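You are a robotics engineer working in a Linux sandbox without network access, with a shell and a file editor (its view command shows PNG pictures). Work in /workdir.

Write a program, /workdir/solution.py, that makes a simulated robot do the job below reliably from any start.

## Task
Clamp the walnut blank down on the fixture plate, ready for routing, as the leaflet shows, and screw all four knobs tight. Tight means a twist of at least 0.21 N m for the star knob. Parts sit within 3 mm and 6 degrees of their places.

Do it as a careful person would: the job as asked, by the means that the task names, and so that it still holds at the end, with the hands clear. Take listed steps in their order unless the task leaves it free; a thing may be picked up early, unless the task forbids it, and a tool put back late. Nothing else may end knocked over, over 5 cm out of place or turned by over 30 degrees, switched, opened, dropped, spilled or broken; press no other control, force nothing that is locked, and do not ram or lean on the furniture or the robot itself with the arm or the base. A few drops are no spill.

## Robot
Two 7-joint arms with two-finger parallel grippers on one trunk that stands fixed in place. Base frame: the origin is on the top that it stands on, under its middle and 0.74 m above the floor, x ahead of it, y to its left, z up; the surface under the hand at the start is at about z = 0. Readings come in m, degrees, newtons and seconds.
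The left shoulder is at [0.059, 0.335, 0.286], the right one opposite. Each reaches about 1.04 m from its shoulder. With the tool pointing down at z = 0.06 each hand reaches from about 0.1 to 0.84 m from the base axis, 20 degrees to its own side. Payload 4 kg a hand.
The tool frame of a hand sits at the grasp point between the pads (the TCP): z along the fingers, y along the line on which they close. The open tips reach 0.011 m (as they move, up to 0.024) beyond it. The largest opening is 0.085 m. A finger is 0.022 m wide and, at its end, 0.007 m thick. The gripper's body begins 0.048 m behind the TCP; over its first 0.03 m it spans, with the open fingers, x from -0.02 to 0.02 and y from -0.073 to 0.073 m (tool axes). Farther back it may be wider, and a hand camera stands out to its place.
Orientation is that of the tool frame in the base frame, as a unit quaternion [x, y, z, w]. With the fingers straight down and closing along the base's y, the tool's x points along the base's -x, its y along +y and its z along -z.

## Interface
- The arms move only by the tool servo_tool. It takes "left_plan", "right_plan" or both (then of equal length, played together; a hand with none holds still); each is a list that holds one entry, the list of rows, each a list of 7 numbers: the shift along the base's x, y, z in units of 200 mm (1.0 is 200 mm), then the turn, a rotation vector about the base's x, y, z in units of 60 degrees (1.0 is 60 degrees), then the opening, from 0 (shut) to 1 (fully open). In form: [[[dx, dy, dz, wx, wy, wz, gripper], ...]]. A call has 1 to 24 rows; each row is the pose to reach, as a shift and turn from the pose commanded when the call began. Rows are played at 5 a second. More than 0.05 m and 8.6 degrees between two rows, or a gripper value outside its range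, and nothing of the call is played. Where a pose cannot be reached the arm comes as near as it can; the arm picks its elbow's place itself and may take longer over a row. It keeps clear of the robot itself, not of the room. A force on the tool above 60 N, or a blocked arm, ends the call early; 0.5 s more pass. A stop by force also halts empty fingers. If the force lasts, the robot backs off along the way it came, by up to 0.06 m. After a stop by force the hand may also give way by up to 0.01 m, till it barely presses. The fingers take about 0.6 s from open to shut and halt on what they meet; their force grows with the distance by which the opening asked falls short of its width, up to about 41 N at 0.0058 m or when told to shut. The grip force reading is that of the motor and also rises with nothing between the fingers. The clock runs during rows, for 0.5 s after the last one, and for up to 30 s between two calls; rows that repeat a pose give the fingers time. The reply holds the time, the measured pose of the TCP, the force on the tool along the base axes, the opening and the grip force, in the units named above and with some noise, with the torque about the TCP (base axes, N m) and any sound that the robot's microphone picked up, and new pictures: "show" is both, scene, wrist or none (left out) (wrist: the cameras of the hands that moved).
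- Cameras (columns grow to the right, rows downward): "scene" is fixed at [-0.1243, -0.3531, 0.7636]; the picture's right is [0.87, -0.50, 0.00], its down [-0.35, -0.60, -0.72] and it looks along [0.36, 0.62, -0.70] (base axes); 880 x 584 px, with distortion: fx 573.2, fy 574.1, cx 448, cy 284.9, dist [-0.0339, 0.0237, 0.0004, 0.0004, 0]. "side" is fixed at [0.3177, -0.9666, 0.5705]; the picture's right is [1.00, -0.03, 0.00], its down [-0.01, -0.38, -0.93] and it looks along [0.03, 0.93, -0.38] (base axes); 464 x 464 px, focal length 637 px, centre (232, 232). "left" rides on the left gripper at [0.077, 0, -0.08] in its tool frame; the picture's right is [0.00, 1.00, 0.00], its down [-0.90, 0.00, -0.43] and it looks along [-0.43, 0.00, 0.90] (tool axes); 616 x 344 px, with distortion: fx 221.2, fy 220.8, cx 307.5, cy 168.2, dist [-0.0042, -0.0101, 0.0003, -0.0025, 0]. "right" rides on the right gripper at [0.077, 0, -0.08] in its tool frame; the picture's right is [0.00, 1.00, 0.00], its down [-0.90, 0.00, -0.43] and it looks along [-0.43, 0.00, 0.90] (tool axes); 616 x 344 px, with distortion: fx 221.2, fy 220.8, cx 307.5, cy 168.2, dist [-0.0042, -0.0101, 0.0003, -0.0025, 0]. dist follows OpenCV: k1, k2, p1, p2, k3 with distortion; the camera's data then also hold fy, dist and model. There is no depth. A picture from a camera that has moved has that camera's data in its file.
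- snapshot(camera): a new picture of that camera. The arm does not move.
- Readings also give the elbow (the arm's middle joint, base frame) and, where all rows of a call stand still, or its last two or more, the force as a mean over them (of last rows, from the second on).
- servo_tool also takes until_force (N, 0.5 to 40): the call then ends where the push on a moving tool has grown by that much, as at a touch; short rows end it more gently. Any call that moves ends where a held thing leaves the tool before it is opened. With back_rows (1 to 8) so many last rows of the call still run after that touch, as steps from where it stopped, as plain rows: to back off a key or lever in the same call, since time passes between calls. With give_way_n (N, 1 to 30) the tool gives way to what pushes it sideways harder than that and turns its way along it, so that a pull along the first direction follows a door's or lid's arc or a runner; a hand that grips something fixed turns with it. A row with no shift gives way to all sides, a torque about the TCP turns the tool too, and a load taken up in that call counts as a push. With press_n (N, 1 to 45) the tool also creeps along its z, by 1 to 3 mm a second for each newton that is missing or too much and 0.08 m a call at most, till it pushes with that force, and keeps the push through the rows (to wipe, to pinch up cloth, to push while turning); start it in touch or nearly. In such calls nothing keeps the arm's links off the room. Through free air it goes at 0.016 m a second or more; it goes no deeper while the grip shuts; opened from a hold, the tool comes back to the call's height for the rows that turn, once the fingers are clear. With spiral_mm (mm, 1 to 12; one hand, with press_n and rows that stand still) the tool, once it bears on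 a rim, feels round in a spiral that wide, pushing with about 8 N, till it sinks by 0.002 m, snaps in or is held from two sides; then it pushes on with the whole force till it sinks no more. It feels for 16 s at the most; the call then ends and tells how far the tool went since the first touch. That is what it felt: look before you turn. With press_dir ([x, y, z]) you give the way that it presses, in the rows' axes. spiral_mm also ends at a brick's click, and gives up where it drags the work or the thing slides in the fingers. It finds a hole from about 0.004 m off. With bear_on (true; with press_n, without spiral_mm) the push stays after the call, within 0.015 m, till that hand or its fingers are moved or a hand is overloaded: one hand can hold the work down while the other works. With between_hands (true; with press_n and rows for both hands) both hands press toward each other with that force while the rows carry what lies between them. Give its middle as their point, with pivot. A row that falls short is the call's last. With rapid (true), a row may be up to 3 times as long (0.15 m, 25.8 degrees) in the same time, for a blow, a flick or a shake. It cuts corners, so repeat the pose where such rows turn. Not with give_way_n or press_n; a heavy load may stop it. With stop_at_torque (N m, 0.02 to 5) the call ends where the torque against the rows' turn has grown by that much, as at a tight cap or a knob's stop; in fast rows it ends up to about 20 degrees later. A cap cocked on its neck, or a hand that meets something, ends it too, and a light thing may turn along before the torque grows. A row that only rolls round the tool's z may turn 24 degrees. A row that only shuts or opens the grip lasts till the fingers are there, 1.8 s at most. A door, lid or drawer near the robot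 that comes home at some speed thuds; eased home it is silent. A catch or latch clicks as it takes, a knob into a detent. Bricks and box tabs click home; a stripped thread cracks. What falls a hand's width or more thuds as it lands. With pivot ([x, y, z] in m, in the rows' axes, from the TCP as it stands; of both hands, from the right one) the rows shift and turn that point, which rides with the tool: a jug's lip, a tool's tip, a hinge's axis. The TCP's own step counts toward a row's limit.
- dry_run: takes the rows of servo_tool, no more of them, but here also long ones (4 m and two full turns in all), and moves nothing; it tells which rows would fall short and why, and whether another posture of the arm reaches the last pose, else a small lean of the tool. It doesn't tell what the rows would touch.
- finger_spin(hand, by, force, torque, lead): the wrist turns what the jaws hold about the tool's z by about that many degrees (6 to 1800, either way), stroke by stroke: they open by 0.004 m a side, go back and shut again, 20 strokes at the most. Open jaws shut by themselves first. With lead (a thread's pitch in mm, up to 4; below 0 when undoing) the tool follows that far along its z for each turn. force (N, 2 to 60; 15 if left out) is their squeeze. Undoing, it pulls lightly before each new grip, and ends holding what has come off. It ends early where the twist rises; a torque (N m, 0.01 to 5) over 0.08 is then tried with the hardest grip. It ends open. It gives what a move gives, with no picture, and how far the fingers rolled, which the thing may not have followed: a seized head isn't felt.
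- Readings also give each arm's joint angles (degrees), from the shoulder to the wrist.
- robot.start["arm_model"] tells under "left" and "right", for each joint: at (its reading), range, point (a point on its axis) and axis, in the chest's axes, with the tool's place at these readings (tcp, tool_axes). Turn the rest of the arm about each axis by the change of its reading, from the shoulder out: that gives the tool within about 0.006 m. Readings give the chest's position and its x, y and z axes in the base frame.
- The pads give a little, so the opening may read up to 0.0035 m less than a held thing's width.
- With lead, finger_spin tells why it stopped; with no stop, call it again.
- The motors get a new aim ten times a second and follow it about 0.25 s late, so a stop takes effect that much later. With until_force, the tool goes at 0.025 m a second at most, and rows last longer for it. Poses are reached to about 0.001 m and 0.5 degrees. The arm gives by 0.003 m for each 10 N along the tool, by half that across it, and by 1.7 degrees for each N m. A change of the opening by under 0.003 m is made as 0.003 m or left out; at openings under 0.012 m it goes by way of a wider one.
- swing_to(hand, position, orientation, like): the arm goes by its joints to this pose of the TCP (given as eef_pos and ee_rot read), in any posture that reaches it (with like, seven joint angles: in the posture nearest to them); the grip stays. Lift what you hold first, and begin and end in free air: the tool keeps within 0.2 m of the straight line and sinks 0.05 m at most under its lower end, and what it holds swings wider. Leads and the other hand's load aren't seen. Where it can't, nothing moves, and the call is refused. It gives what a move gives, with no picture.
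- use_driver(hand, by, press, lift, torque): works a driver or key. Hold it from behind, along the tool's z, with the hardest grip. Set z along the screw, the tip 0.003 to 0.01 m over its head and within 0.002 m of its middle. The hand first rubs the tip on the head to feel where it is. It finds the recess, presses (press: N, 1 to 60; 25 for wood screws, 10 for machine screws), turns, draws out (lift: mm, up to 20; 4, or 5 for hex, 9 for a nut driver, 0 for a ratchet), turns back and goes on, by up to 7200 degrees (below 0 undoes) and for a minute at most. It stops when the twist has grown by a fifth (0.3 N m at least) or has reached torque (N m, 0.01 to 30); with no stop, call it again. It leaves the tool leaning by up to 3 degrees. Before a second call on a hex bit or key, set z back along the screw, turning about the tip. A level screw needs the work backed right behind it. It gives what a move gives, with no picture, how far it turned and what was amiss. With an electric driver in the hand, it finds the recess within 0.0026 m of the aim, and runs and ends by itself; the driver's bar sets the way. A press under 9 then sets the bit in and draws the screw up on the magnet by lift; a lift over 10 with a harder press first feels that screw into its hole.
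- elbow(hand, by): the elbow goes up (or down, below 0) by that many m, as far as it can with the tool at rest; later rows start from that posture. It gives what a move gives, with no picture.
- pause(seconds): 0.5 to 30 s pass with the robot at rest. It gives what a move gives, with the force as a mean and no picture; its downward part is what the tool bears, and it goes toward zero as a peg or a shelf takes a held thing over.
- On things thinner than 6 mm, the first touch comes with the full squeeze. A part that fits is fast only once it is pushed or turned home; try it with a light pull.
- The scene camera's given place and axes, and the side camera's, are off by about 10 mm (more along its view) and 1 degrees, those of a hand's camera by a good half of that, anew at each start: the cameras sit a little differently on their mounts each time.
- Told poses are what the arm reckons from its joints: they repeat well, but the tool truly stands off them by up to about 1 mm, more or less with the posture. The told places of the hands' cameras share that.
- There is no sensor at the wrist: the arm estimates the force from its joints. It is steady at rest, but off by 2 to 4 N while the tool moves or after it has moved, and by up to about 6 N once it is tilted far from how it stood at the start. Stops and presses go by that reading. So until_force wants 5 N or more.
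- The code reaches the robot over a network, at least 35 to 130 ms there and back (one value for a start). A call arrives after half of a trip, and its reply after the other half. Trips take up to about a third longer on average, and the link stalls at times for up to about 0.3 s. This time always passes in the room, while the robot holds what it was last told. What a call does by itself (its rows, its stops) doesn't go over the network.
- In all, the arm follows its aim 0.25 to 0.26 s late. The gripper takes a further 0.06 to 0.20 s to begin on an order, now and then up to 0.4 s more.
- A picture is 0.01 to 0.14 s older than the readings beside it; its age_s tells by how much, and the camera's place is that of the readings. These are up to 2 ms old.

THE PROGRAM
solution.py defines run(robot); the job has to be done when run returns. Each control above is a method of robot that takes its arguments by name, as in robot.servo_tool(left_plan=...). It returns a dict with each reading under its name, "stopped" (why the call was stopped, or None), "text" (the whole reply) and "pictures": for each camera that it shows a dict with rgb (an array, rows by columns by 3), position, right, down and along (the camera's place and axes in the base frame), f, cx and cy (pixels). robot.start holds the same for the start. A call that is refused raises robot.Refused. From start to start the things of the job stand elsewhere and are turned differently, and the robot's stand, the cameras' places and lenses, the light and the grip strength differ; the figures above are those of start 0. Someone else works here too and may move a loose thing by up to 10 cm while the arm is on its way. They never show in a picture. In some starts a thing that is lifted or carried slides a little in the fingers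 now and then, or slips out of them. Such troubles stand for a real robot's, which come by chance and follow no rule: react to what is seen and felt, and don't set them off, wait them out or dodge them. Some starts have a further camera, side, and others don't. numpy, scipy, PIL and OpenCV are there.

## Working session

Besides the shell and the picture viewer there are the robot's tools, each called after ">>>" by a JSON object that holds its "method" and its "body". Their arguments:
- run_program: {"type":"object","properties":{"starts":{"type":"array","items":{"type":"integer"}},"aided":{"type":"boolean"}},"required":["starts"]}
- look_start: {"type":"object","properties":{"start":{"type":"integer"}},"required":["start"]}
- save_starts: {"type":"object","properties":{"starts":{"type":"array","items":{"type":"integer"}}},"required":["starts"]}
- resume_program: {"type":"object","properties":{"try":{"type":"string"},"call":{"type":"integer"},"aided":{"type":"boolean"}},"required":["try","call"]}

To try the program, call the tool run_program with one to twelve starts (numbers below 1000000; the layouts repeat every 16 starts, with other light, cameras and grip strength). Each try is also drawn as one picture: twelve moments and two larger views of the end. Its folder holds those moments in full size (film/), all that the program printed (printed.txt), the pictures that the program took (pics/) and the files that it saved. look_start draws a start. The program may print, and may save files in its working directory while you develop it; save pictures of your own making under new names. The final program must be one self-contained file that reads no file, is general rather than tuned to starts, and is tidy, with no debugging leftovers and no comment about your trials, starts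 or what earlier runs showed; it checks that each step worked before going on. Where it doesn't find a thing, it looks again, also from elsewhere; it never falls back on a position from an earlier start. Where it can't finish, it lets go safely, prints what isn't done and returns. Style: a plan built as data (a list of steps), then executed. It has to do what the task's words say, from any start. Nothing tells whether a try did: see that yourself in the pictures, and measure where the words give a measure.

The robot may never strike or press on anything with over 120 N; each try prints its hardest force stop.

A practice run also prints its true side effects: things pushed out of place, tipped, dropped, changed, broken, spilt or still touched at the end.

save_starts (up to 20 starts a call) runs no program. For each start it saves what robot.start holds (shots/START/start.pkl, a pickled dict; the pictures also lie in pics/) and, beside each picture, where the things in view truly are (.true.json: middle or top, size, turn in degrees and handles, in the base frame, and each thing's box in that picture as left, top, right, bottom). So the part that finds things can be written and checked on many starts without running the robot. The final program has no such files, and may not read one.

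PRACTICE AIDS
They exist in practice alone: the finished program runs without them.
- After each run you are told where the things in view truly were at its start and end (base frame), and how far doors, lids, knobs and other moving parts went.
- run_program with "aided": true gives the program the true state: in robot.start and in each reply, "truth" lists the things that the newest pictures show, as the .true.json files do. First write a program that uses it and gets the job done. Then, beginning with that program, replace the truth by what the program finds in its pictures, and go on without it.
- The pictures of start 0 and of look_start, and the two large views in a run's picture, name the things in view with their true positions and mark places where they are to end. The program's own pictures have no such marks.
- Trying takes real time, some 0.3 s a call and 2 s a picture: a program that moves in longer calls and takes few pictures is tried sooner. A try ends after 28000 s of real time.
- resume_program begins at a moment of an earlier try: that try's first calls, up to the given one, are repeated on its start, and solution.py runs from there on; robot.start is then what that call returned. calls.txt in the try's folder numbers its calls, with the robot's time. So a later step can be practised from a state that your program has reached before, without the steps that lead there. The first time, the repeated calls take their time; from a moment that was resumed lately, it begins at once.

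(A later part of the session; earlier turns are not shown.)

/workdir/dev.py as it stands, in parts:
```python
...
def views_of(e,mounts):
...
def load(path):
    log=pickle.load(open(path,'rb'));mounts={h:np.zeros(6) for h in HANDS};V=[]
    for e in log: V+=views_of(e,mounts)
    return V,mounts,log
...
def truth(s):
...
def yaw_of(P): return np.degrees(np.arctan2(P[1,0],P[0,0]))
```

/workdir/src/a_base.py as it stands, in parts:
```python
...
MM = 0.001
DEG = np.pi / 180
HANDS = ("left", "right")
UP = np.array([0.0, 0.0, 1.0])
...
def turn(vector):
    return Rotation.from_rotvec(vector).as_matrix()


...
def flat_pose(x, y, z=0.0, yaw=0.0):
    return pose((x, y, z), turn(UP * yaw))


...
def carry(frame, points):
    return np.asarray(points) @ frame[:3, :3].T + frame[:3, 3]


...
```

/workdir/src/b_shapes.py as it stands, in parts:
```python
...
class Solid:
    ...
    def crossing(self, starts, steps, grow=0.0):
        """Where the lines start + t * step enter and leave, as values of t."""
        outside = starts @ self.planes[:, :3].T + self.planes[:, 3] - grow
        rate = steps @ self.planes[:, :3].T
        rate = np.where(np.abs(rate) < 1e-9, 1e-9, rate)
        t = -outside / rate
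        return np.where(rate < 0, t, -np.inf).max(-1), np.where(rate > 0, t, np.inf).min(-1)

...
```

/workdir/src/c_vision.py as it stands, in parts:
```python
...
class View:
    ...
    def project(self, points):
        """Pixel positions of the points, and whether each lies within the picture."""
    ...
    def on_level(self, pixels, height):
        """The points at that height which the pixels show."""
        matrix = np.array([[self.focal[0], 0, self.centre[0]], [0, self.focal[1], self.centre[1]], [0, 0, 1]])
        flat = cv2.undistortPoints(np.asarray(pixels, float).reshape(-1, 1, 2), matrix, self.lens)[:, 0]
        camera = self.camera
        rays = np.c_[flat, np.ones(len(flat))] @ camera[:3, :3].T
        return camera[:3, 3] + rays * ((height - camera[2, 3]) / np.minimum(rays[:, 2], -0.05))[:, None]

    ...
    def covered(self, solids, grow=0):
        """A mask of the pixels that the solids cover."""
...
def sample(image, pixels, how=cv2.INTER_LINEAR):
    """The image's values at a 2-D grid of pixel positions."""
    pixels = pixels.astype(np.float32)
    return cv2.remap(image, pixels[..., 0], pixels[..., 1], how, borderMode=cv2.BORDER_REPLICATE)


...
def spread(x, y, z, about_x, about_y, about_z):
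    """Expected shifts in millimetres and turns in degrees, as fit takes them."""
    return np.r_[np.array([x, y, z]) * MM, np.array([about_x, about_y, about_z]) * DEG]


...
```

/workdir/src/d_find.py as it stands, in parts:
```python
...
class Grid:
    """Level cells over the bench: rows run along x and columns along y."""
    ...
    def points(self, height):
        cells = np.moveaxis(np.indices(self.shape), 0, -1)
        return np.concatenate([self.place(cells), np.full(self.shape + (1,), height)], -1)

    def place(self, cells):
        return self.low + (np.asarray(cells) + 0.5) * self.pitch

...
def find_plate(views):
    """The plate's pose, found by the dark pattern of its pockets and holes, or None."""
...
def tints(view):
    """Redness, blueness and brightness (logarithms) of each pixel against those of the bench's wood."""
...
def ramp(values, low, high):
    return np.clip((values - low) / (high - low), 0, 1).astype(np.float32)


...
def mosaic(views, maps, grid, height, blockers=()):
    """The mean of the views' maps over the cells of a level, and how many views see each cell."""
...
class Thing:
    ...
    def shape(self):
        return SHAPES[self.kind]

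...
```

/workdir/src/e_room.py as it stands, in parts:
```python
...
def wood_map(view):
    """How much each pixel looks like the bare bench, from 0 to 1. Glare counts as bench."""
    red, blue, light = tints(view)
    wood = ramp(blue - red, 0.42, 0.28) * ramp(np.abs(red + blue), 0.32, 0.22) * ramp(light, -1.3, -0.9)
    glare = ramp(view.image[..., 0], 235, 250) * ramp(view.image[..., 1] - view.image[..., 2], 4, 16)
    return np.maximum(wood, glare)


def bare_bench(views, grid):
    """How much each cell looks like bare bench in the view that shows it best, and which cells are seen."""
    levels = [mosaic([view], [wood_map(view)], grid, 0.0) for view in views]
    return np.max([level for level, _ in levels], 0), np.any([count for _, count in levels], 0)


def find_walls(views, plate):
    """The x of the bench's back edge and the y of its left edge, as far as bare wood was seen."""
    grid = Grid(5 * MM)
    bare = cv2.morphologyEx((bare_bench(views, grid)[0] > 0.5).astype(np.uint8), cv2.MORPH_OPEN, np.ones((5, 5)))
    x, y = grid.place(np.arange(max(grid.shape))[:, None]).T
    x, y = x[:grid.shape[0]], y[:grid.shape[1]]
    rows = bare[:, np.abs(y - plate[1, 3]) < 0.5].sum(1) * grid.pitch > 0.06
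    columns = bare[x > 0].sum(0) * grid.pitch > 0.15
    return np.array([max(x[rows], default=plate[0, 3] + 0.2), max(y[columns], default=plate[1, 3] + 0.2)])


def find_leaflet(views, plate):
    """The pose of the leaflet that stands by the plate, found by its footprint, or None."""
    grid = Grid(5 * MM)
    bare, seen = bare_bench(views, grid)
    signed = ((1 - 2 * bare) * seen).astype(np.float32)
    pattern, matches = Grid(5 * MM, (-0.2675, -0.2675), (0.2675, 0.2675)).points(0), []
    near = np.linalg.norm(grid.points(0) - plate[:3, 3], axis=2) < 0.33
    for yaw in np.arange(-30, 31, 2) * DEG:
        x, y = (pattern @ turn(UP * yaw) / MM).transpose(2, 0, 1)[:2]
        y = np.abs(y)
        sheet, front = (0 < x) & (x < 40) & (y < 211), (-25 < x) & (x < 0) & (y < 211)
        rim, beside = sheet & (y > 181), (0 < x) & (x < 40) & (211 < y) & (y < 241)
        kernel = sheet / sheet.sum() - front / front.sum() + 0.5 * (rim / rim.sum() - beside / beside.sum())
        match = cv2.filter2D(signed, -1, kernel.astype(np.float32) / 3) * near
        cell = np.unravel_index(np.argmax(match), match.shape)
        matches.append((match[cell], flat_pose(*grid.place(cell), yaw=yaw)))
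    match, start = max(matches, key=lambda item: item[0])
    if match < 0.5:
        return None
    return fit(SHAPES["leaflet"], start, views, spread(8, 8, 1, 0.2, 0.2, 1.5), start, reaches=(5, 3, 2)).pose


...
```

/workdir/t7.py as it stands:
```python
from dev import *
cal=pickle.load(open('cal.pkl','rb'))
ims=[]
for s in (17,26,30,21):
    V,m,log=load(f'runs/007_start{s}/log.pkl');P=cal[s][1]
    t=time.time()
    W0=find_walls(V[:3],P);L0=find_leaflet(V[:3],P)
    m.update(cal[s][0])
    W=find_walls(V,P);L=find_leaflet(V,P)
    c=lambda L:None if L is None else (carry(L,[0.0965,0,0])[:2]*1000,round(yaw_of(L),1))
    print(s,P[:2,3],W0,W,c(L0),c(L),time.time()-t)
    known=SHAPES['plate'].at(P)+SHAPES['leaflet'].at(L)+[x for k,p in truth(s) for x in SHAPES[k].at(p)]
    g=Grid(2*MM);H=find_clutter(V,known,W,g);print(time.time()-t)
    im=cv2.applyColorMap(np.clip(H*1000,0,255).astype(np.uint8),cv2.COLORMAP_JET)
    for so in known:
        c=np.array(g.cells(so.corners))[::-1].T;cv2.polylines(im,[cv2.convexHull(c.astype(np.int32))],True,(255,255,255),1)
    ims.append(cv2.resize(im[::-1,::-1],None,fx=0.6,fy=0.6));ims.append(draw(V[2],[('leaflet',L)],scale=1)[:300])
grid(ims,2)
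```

View /workdir/v/a.png

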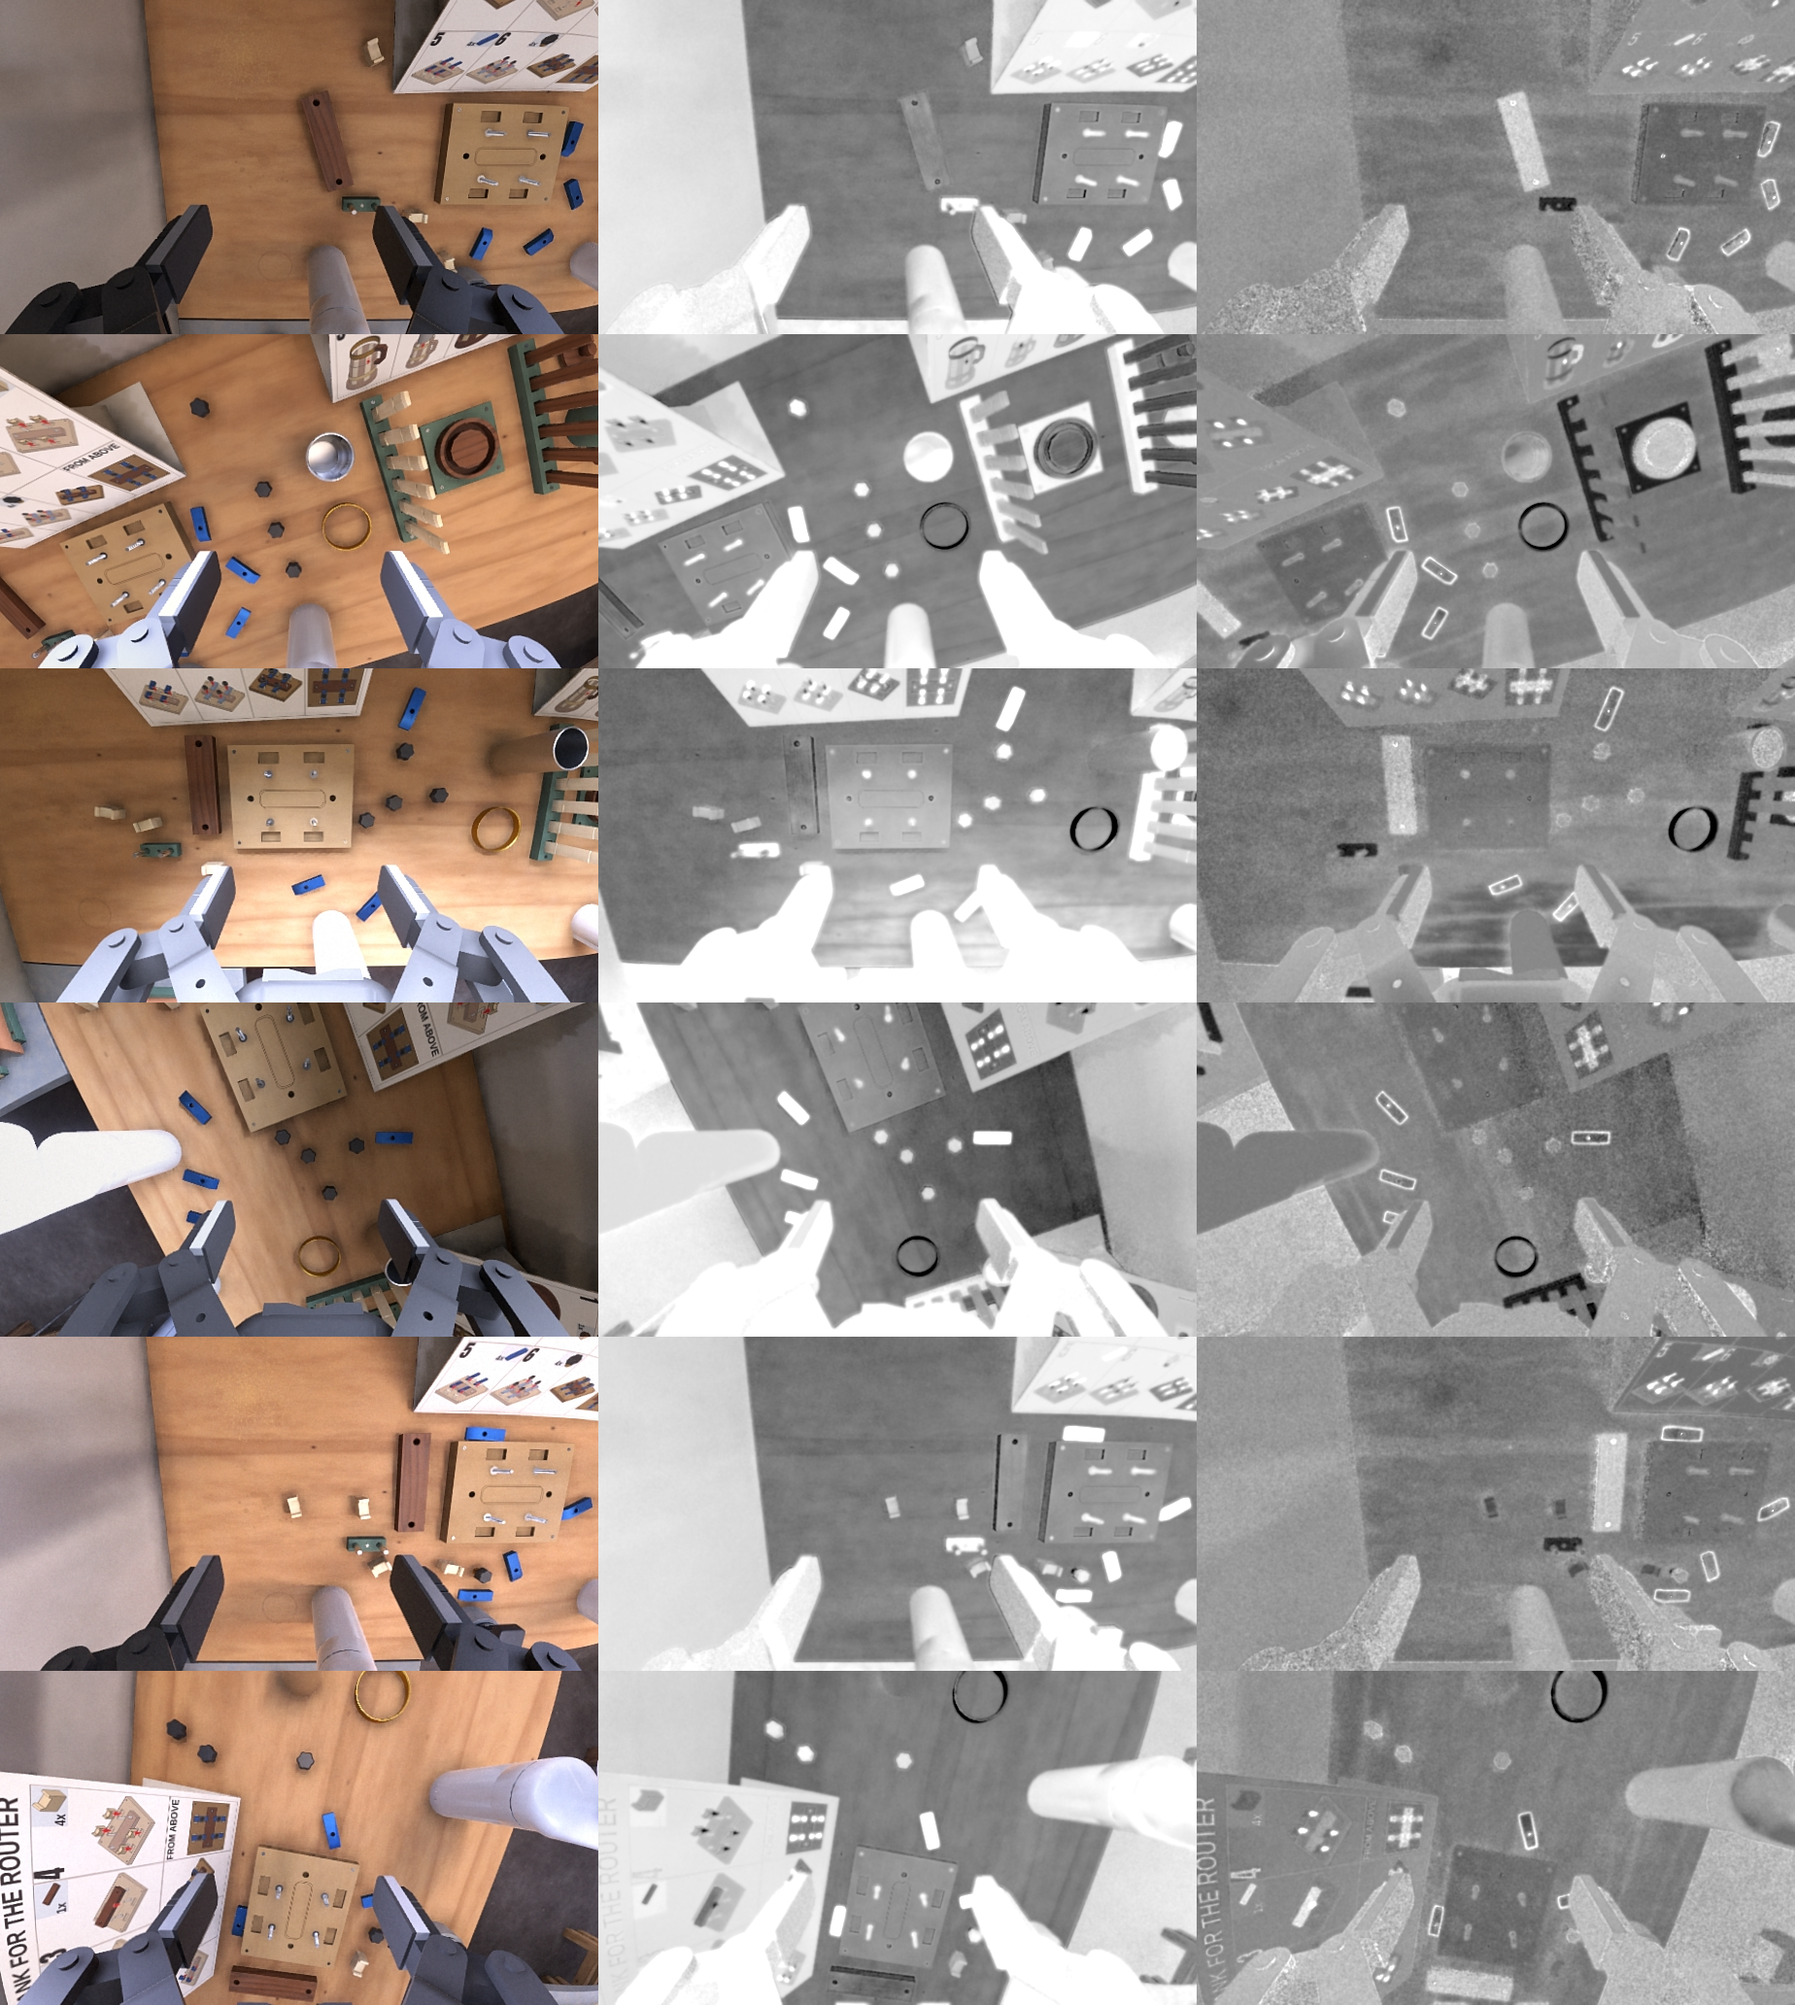

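```bash
cd /workdir && python3 - <<'E'
p='src/e_room.py';s=open(p).read()
a=s.index('def bare_bench');b=s.index('def find_walls')
s=s[:a]+'''def bare_bench(views, grid, blockers=()):
    """How much each cell looks like bare bench, and how many views see it."""
    return mosaic(views, [wood_map(view) for view in views], grid, 0.0, blockers)


'''+s[b:]
s=s.replace("signed = ((1 - 2 * bare) * seen)","signed = ((1 - 2 * bare) * (seen > 0))")
s=s.replace("ramp(view.image[..., 1] - view.image[..., 2], 4, 16)","ramp(view.image[..., 1] - view.image[..., 2], 15, 30)")
s=s.replace("sheet, front = (0 < x) & (x < 40) & (y < 211)","sheet, front = (0 < x) & (x < 25) & (y < 211)").replace("(0 < x) & (x < 40) & (211 < y)","(0 < x) & (x < 25) & (211 < y)")
open(p,'w').write(s)
E
sed -i 's/^    known=SHAPES/    if L is None: continue\n    known=SHAPES/; s/ims.append(draw(V\[2\],.*/ims.append(cv2.resize((bare_bench(V,g)[0]*255).astype(np.uint8)[::-1,::-1],None,fx=0.6,fy=0.6))/' t7.py; python3 t7.py
```

```text
17 [ 0.32 -0.03] [0.74 0.7 ] [0.7  0.69] (array([545.1 ,  -2.83]), np.float64(0.7)) (array([546.56,   1.14]), np.float64(2.5)) 0.6301965713500977
1.6364004611968994
26 [ 0.32 -0.13] [0.83 0.6 ] [0.86 0.6 ] (array([ 587.81, -136.03]), np.float64(-0.0)) (array([ 584.01, -130.85]), np.float64(0.2)) 0.6031498908996582
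1.5741732120513916
30 [0.37 0.42] [0.86 1.14] [0.86 1.15] (array([619.57, 496.91]), np.float64(2.6)) (array([624.12, 498.56]), np.float64(2.7)) 0.5759251117706299
1.5986933708190918
21 [ 0.32 -0.03] [0.85 0.71] [0.72 0.7 ] (array([575.32, -39.84]), np.float64(-0.6)) (array([575.23, -31.14]), np.float64(-0.8)) 0.5871725082397461
1.5707612037658691
```

View /workdir/v/a.png

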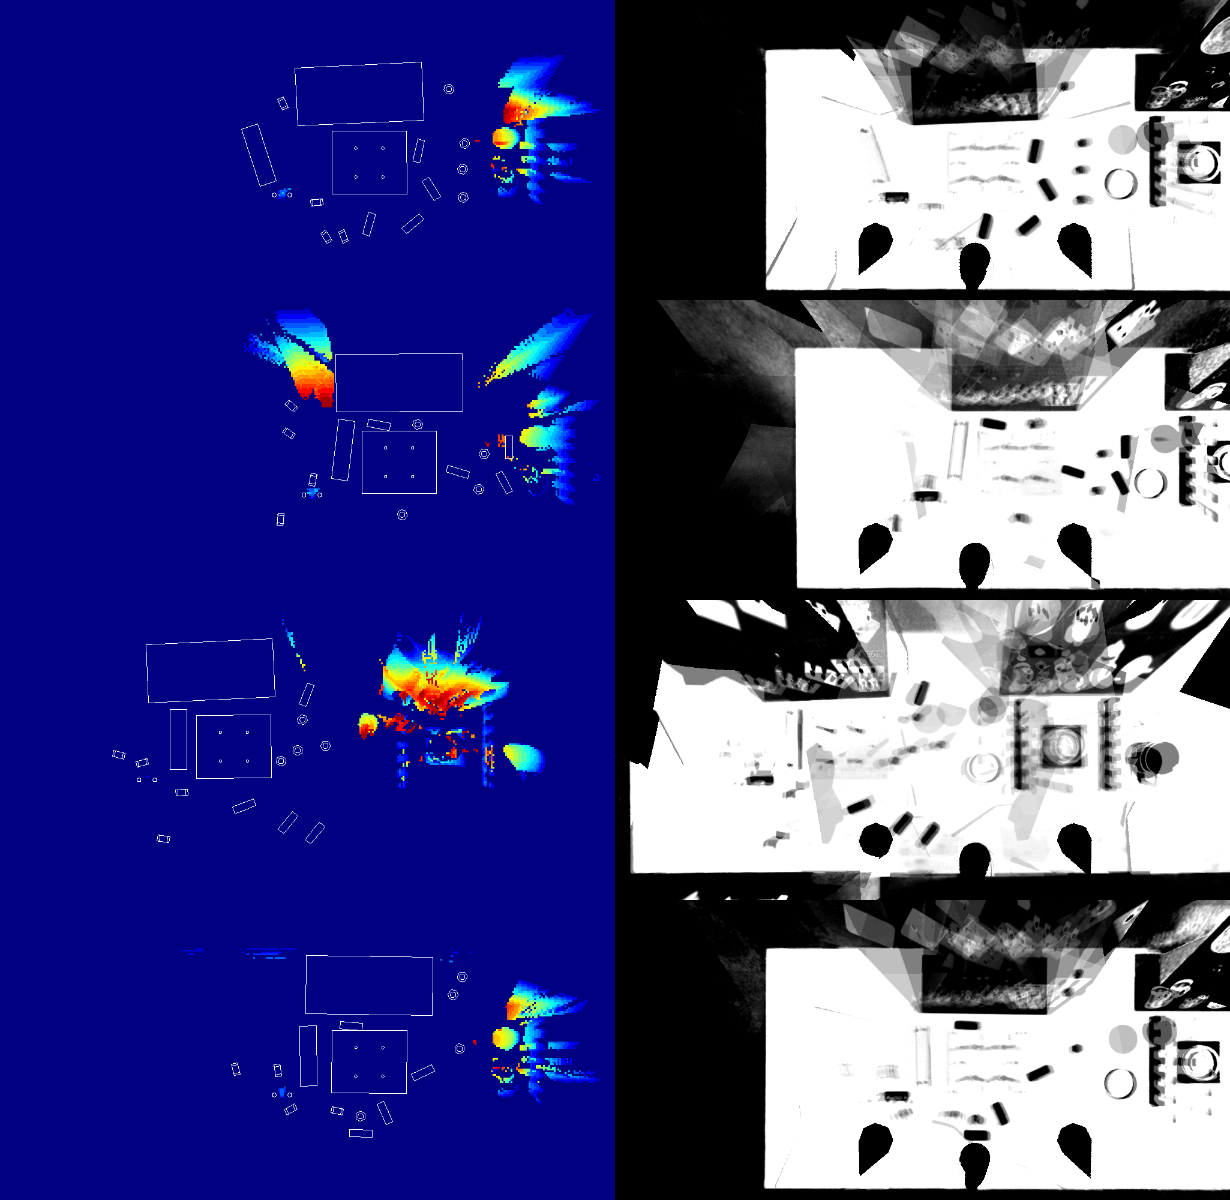

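```bash
cd /workdir && cat > src/e_room.py <<'E'


# ---------------------------------------------------------------- the surroundings

def wood_map(view):
    """How much each pixel looks like the bare bench, from 0 to 1. Glare counts as bench."""
    red, blue, light = tints(view)
    yellow = cv2.morphologyEx(blue, cv2.MORPH_BLACKHAT, np.ones((9, 9)))
    wood = ramp(blue - red, 0.42, 0.28) * ramp(np.abs(red + blue), 0.32, 0.22) * ramp(light, -1.3, -0.9)
    glare = ramp(view.image[..., 0], 235, 250) * ramp(view.image[..., 1] - view.image[..., 2], 15, 30)
    return np.maximum(wood, glare) * ramp(yellow, 0.35, 0.2)


def find_walls(views, plate, blockers=()):
    """The x of the wall behind the bench and the y of the one to its left: there the wood gives way to grey."""
    grid = Grid(5 * MM)
    greys = [np.clip(tints(view)[1] - tints(view)[0], -0.3, 0.6) for view in views]
    grey, seen = mosaic(views, greys, grid, 0.0, blockers)
    offsets = grid.points(0)[..., :2] - plate[:2, 3]
    useful = (seen > 0) & (grid.points(0)[..., 0] > 0) & (offsets[..., 1] > -0.45)
    walls = []
    for axis in (0, 1):
        level, known, offset = (np.moveaxis(a, axis, 0) for a in (grey, useful, offsets[..., axis]))
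        both = known[4:] & known[:-4]
        rise = np.sum(np.clip(level[4:] - level[:-4], -0.3, 0.3) * both, 1) / (both.sum(1) + 20)
        rise = np.convolve(rise * (offset[2:-2, 0] > 0.15), np.ones(3) / 3, "same")
        last = np.flatnonzero(known.sum(1) > 20).max(initial=0)
        walls.append(plate[axis, 3] + offset[np.argmax(rise) + 2 if rise.max() > 0.08 else last, 0])
    return np.array(walls)


def find_leaflet(views, plate):
    """The pose of the leaflet that stands by the plate, found by its footprint, or None."""
    grid = Grid(5 * MM)
    bare, seen = mosaic(views, [wood_map(view) for view in views], grid, 0.0)
    signed = ((1 - 2 * bare) * (seen > 0)).astype(np.float32)
    pattern, matches = Grid(5 * MM, (-0.2675, -0.2675), (0.2675, 0.2675)).points(0), []
    near = np.linalg.norm(grid.points(0) - plate[:3, 3], axis=2) < 0.3
    for yaw in np.arange(-30, 31, 2) * DEG:
        x, y = (pattern @ turn(UP * yaw) / MM).transpose(2, 0, 1)[:2]
        y, foot = np.abs(y), (0 < x) & (x < 25)
        sheet, front = foot & (y < 211), (-25 < x) & (x < 0) & (y < 211)
        rim, beside = sheet & (y > 181), foot & (211 < y) & (y < 241)
        kernel = sheet / sheet.sum() - front / front.sum() + 0.5 * (rim / rim.sum() - beside / beside.sum())
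        match = cv2.filter2D(signed, -1, kernel.astype(np.float32) / 3) * near
        cell = np.unravel_index(np.argmax(match), match.shape)
        matches.append((match[cell], flat_pose(*grid.place(cell), yaw=yaw)))
    match, start = max(matches, key=lambda item: item[0])
    if match < 0.35:
        return None
    return fit(SHAPES["leaflet"], start, views, spread(8, 8, 1, 0.2, 0.2, 1.5), start, reaches=(5, 3, 2)).pose


class Clutter:
    """Whatever else stands on the bench: the space that hides the wood in two views and shows it in none."""

    LEVELS = np.arange(0.008, 0.2, 0.012)

    def __init__(self):
        self.grid = Grid(6 * MM)
        self.votes = np.zeros((len(self.LEVELS),) + self.grid.shape + (2,), np.float32)

    def add(self, view, known, walls):
        pixels = np.moveaxis(np.indices(view.rgb.shape[:2])[::-1], 0, -1)
        ground = view.on_level(pixels, 0.0).reshape(pixels.shape[:2] + (3,))
        on_bench = (ground[..., 0] > -0.03) & np.all(ground[..., :2] < walls - 0.015, 2)
        wood, telling = wood_map(view), ~view.covered(view.robot, 5)
        clear = cv2.erode(((wood > 0.6) & telling).astype(np.uint8), np.ones((3, 3)))
        blocked = (wood < 0.4) & telling & on_bench & ~view.covered(known, 4)
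        verdict = np.dstack([clear, cv2.dilate(blocked.astype(np.uint8), np.ones((3, 3)))]).astype(np.float32)
        for votes, height in zip(self.votes, self.LEVELS):
            pixels, inside = view.project(self.grid.points(height))
            votes += sample(verdict, pixels, cv2.INTER_NEAREST) * inside[..., None]

    def heights(self, grid):
        filled = (self.votes[..., 0] == 0) & (self.votes[..., 1] >= 2)
        tops = np.where(filled, self.LEVELS[:, None, None] + 0.01, -1.0).max(0).astype(np.float32)
        tops = np.maximum(np.minimum(tops, 0.03), cv2.morphologyEx(tops, cv2.MORPH_OPEN, np.ones((3, 3))))
        return tops[self.grid.cells(grid.points(0))]


class Space:
    """Height maps of what a hand must keep clear of, widened by several margins."""

    GRID = Grid(2 * MM)
    MARGINS = (0, 2, 6, 12, 20)                 # millimetres round the known solids
    CLUTTER_MARGINS = (4, 16)
    PENALTIES = (np.inf, 8, 3, 1.5, 0.7, 25, 3)  # for coming within each of these margins
    SILL_HEIGHT, SILL_DEPTH = 0.26, 0.055

    def __init__(self, solids, clutter, walls):
        self.walls = walls
        tops = np.full(self.GRID.shape, -1.0, np.float32)
        for solid in solids:
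            (x0, x1), (y0, y1) = self.GRID.cells(np.array([solid.corners.min(0) - 0.002, solid.corners.max(0) + 0.002]))
            cells = np.moveaxis(np.mgrid[x0:x1 + 1, y0:y1 + 1], 0, -1)
            starts = np.concatenate([self.GRID.place(cells), np.zeros(cells.shape[:2] + (1,))], -1)
            enter, leave = solid.crossing(starts, UP, 0.5 * MM)
            tops[x0:x1 + 1, y0:y1 + 1] = np.maximum(tops[x0:x1 + 1, y0:y1 + 1], np.where(enter < leave, leave, -1.0))
        layers = [(tops, margin) for margin in self.MARGINS] + [(clutter, margin) for margin in self.CLUTTER_MARGINS]
        self.tops = np.dstack([cv2.dilate(top, cv2.getStructuringElement(cv2.MORPH_ELLIPSE, (margin + 1,) * 2))
                               for top, margin in layers])

    def to_walls(self, points):
        back = self.walls[0] - self.SILL_DEPTH * (points[..., 2] > self.SILL_HEIGHT)
        return np.minimum(back - points[..., 0], self.walls[1] - points[..., 1])

    def overlaps(self, tools, points):
        """For each tool pose that carries the points: their depth in each map, least height and distance to a wall."""
        depths, lows, walls = [], [], []
        for some in np.array_split(tools, 1 + len(tools) // 200):
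            world = (points @ some[:, :3, :3].transpose(0, 2, 1) + some[:, None, :3, 3]).astype(np.float32)
            depths.append((self.tops[self.GRID.cells(world)] - world[..., 2:]).max(1))
            lows.append(world[..., 2].min(1))
            walls.append(self.to_walls(world).min(1))
        return np.concatenate(depths), np.concatenate(lows), np.concatenate(walls)

    def cost(self, tools, points):
        depths, lows, walls = self.overlaps(np.reshape(tools, (-1, 4, 4)), points)
        cost = np.where(depths > -0.3 * MM, self.PENALTIES, 0).sum(1) + 6 * ramp(walls, 0.025, 0.0)
        return np.where((lows > 1.2 * MM) & (walls > 0.004), cost, np.inf)
E
cat > t7.py <<'E'
from dev import *
cal=pickle.load(open('cal.pkl','rb'))
ims=[]
for s in (17,26,30,21):
    V,m,log=load(f'runs/007_start{s}/log.pkl');P=cal[s][1]
    t=time.time()
    L0=find_leaflet(V[:3],P);W0=find_walls(V[:3],P,SHAPES['leaflet'].at(L0))
    m.update(cal[s][0])
    L=find_leaflet(V,P);W=find_walls(V,P,SHAPES['leaflet'].at(L))
    c=lambda L:None if L is None else (carry(L,[0.0965,0,0])[:2]*1000,round(yaw_of(L),1))
    print(s,P[:2,3],W0*1000,W*1000,c(L0),c(L),time.time()-t)
    known=SHAPES['plate'].at(P)+SHAPES['leaflet'].at(L)+[x for k,p in truth(s) for x in SHAPES[k].at(p)]
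    g=Space.GRID;C=Clutter()
    for v in V: C.add(v,known,W)
    H=C.heights(g);print(time.time()-t);S=Space(known+TRUNK,H,W);print(time.time()-t)
    im=cv2.applyColorMap(np.clip(np.maximum(S.tops[...,0],H)*1000+40,0,255).astype(np.uint8),cv2.COLORMAP_JET)
    ims.append(cv2.resize(im[::-1,::-1],None,fx=0.6,fy=0.6))
grid(ims,2)
for s in range(32,52):
    st=pickle.load(open(f'shots/{s}/start.pkl','rb'));m={h:np.zeros(6) for h in HANDS}
    V=views_of(st,m);P=find_plate(V)
    if P is None: print(s,None);continue
    L=find_leaflet(V,P);W=find_walls(V,P,SHAPES['leaflet'].at(L) if L is not None else [])
    print(s,P[:2,3],np.round((W-P[:2,3])*1000),c(L))
E
python3 t7.py
```

```text
17 [ 0.32 -0.03] [697.5 697.5] [692.5 692.5] (array([545.1 ,  -2.83]), np.float64(0.7)) (array([546.56,   1.14]), np.float64(2.5)) 0.5703029632568359
1.4209136962890625
1.4510574340820312
26 [ 0.32 -0.13] [692.5 592.5] [697.5 592.5] (array([ 587.81, -136.03]), np.float64(-0.0)) (array([ 584.01, -130.85]), np.float64(0.2)) 0.4835793972015381
1.2525978088378906
1.2831177711486816
30 [0.37 0.42] [ 742.5 1142.5] [ 747.5 1142.5] (array([619.57, 496.91]), np.float64(2.6)) (array([624.12, 498.56]), np.float64(2.7)) 0.4895660877227783
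1.2680697441101074
1.2976233959197998
21 [ 0.32 -0.03] [702.5 702.5] [697.5 697.5] (array([575.32, -39.84]), np.float64(-0.6)) (array([575.23, -31.14]), np.float64(-0.8)) 0.5209915637969971
1.3097093105316162
1.34002685546875
32 [0.36 0.22] [391. 719.] (array([615.04, 253.23]), np.float64(0.1))
33 None
34 [ 0.33 -0.04] [369. 719.] (array([579.12, -54.89]), np.float64(0.0))
35 [ 0.32 -0.03] [371. 726.] (array([576.93, -69.4 ]), np.float64(-0.6))
36 [ 0.32 -0.03] [374. 725.] (array([590.53, -22.68]), np.float64(0.5))
37 None
38 None
39 [0.32 0.07] [373. 732.] (array([563.47,  75.57]), np.float64(0.1))
40 [ 0.33 -0.03] [381. 756.] (array([564.34,  25.25]), np.float64(0.0))
41 [0.32 0.07] [378. 719.] (array([592.8 ,  73.18]), np.float64(0.7))
42 [ 0.31 -0.13] [380. 720.] (array([ 575.63, -136.42]), np.float64(-0.6))
43 [ 0.32 -0.03] [368. 708.] (array([546.59,  26.05]), np.float64(0.7))
44 [ 0.32 -0.13] [375. 725.] (array([ 578.09, -128.25]), np.float64(0.3))
45 [0.37 0.22] [372. 714.] (array([625.09, 141.13]), np.float64(0.4))
46 [0.37 0.42] [386. 737.] (array([631.89, 501.07]), np.float64(1.5))
47 None
48 [0.38 0.22] [367. 722.] (array([615.17, 257.78]), np.float64(0.0))
49 [ 0.32 -0.03] [376. 727.] (array([550.19,  -3.94]), np.float64(2.3))
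50 [ 0.31 -0.04] [373. 719.] (array([574.4, -54. ]), np.float64(0.1))
51 [ 0.32 -0.03] [365. 728.] (array([578.72, -71.86]), np.float64(1.5))
```

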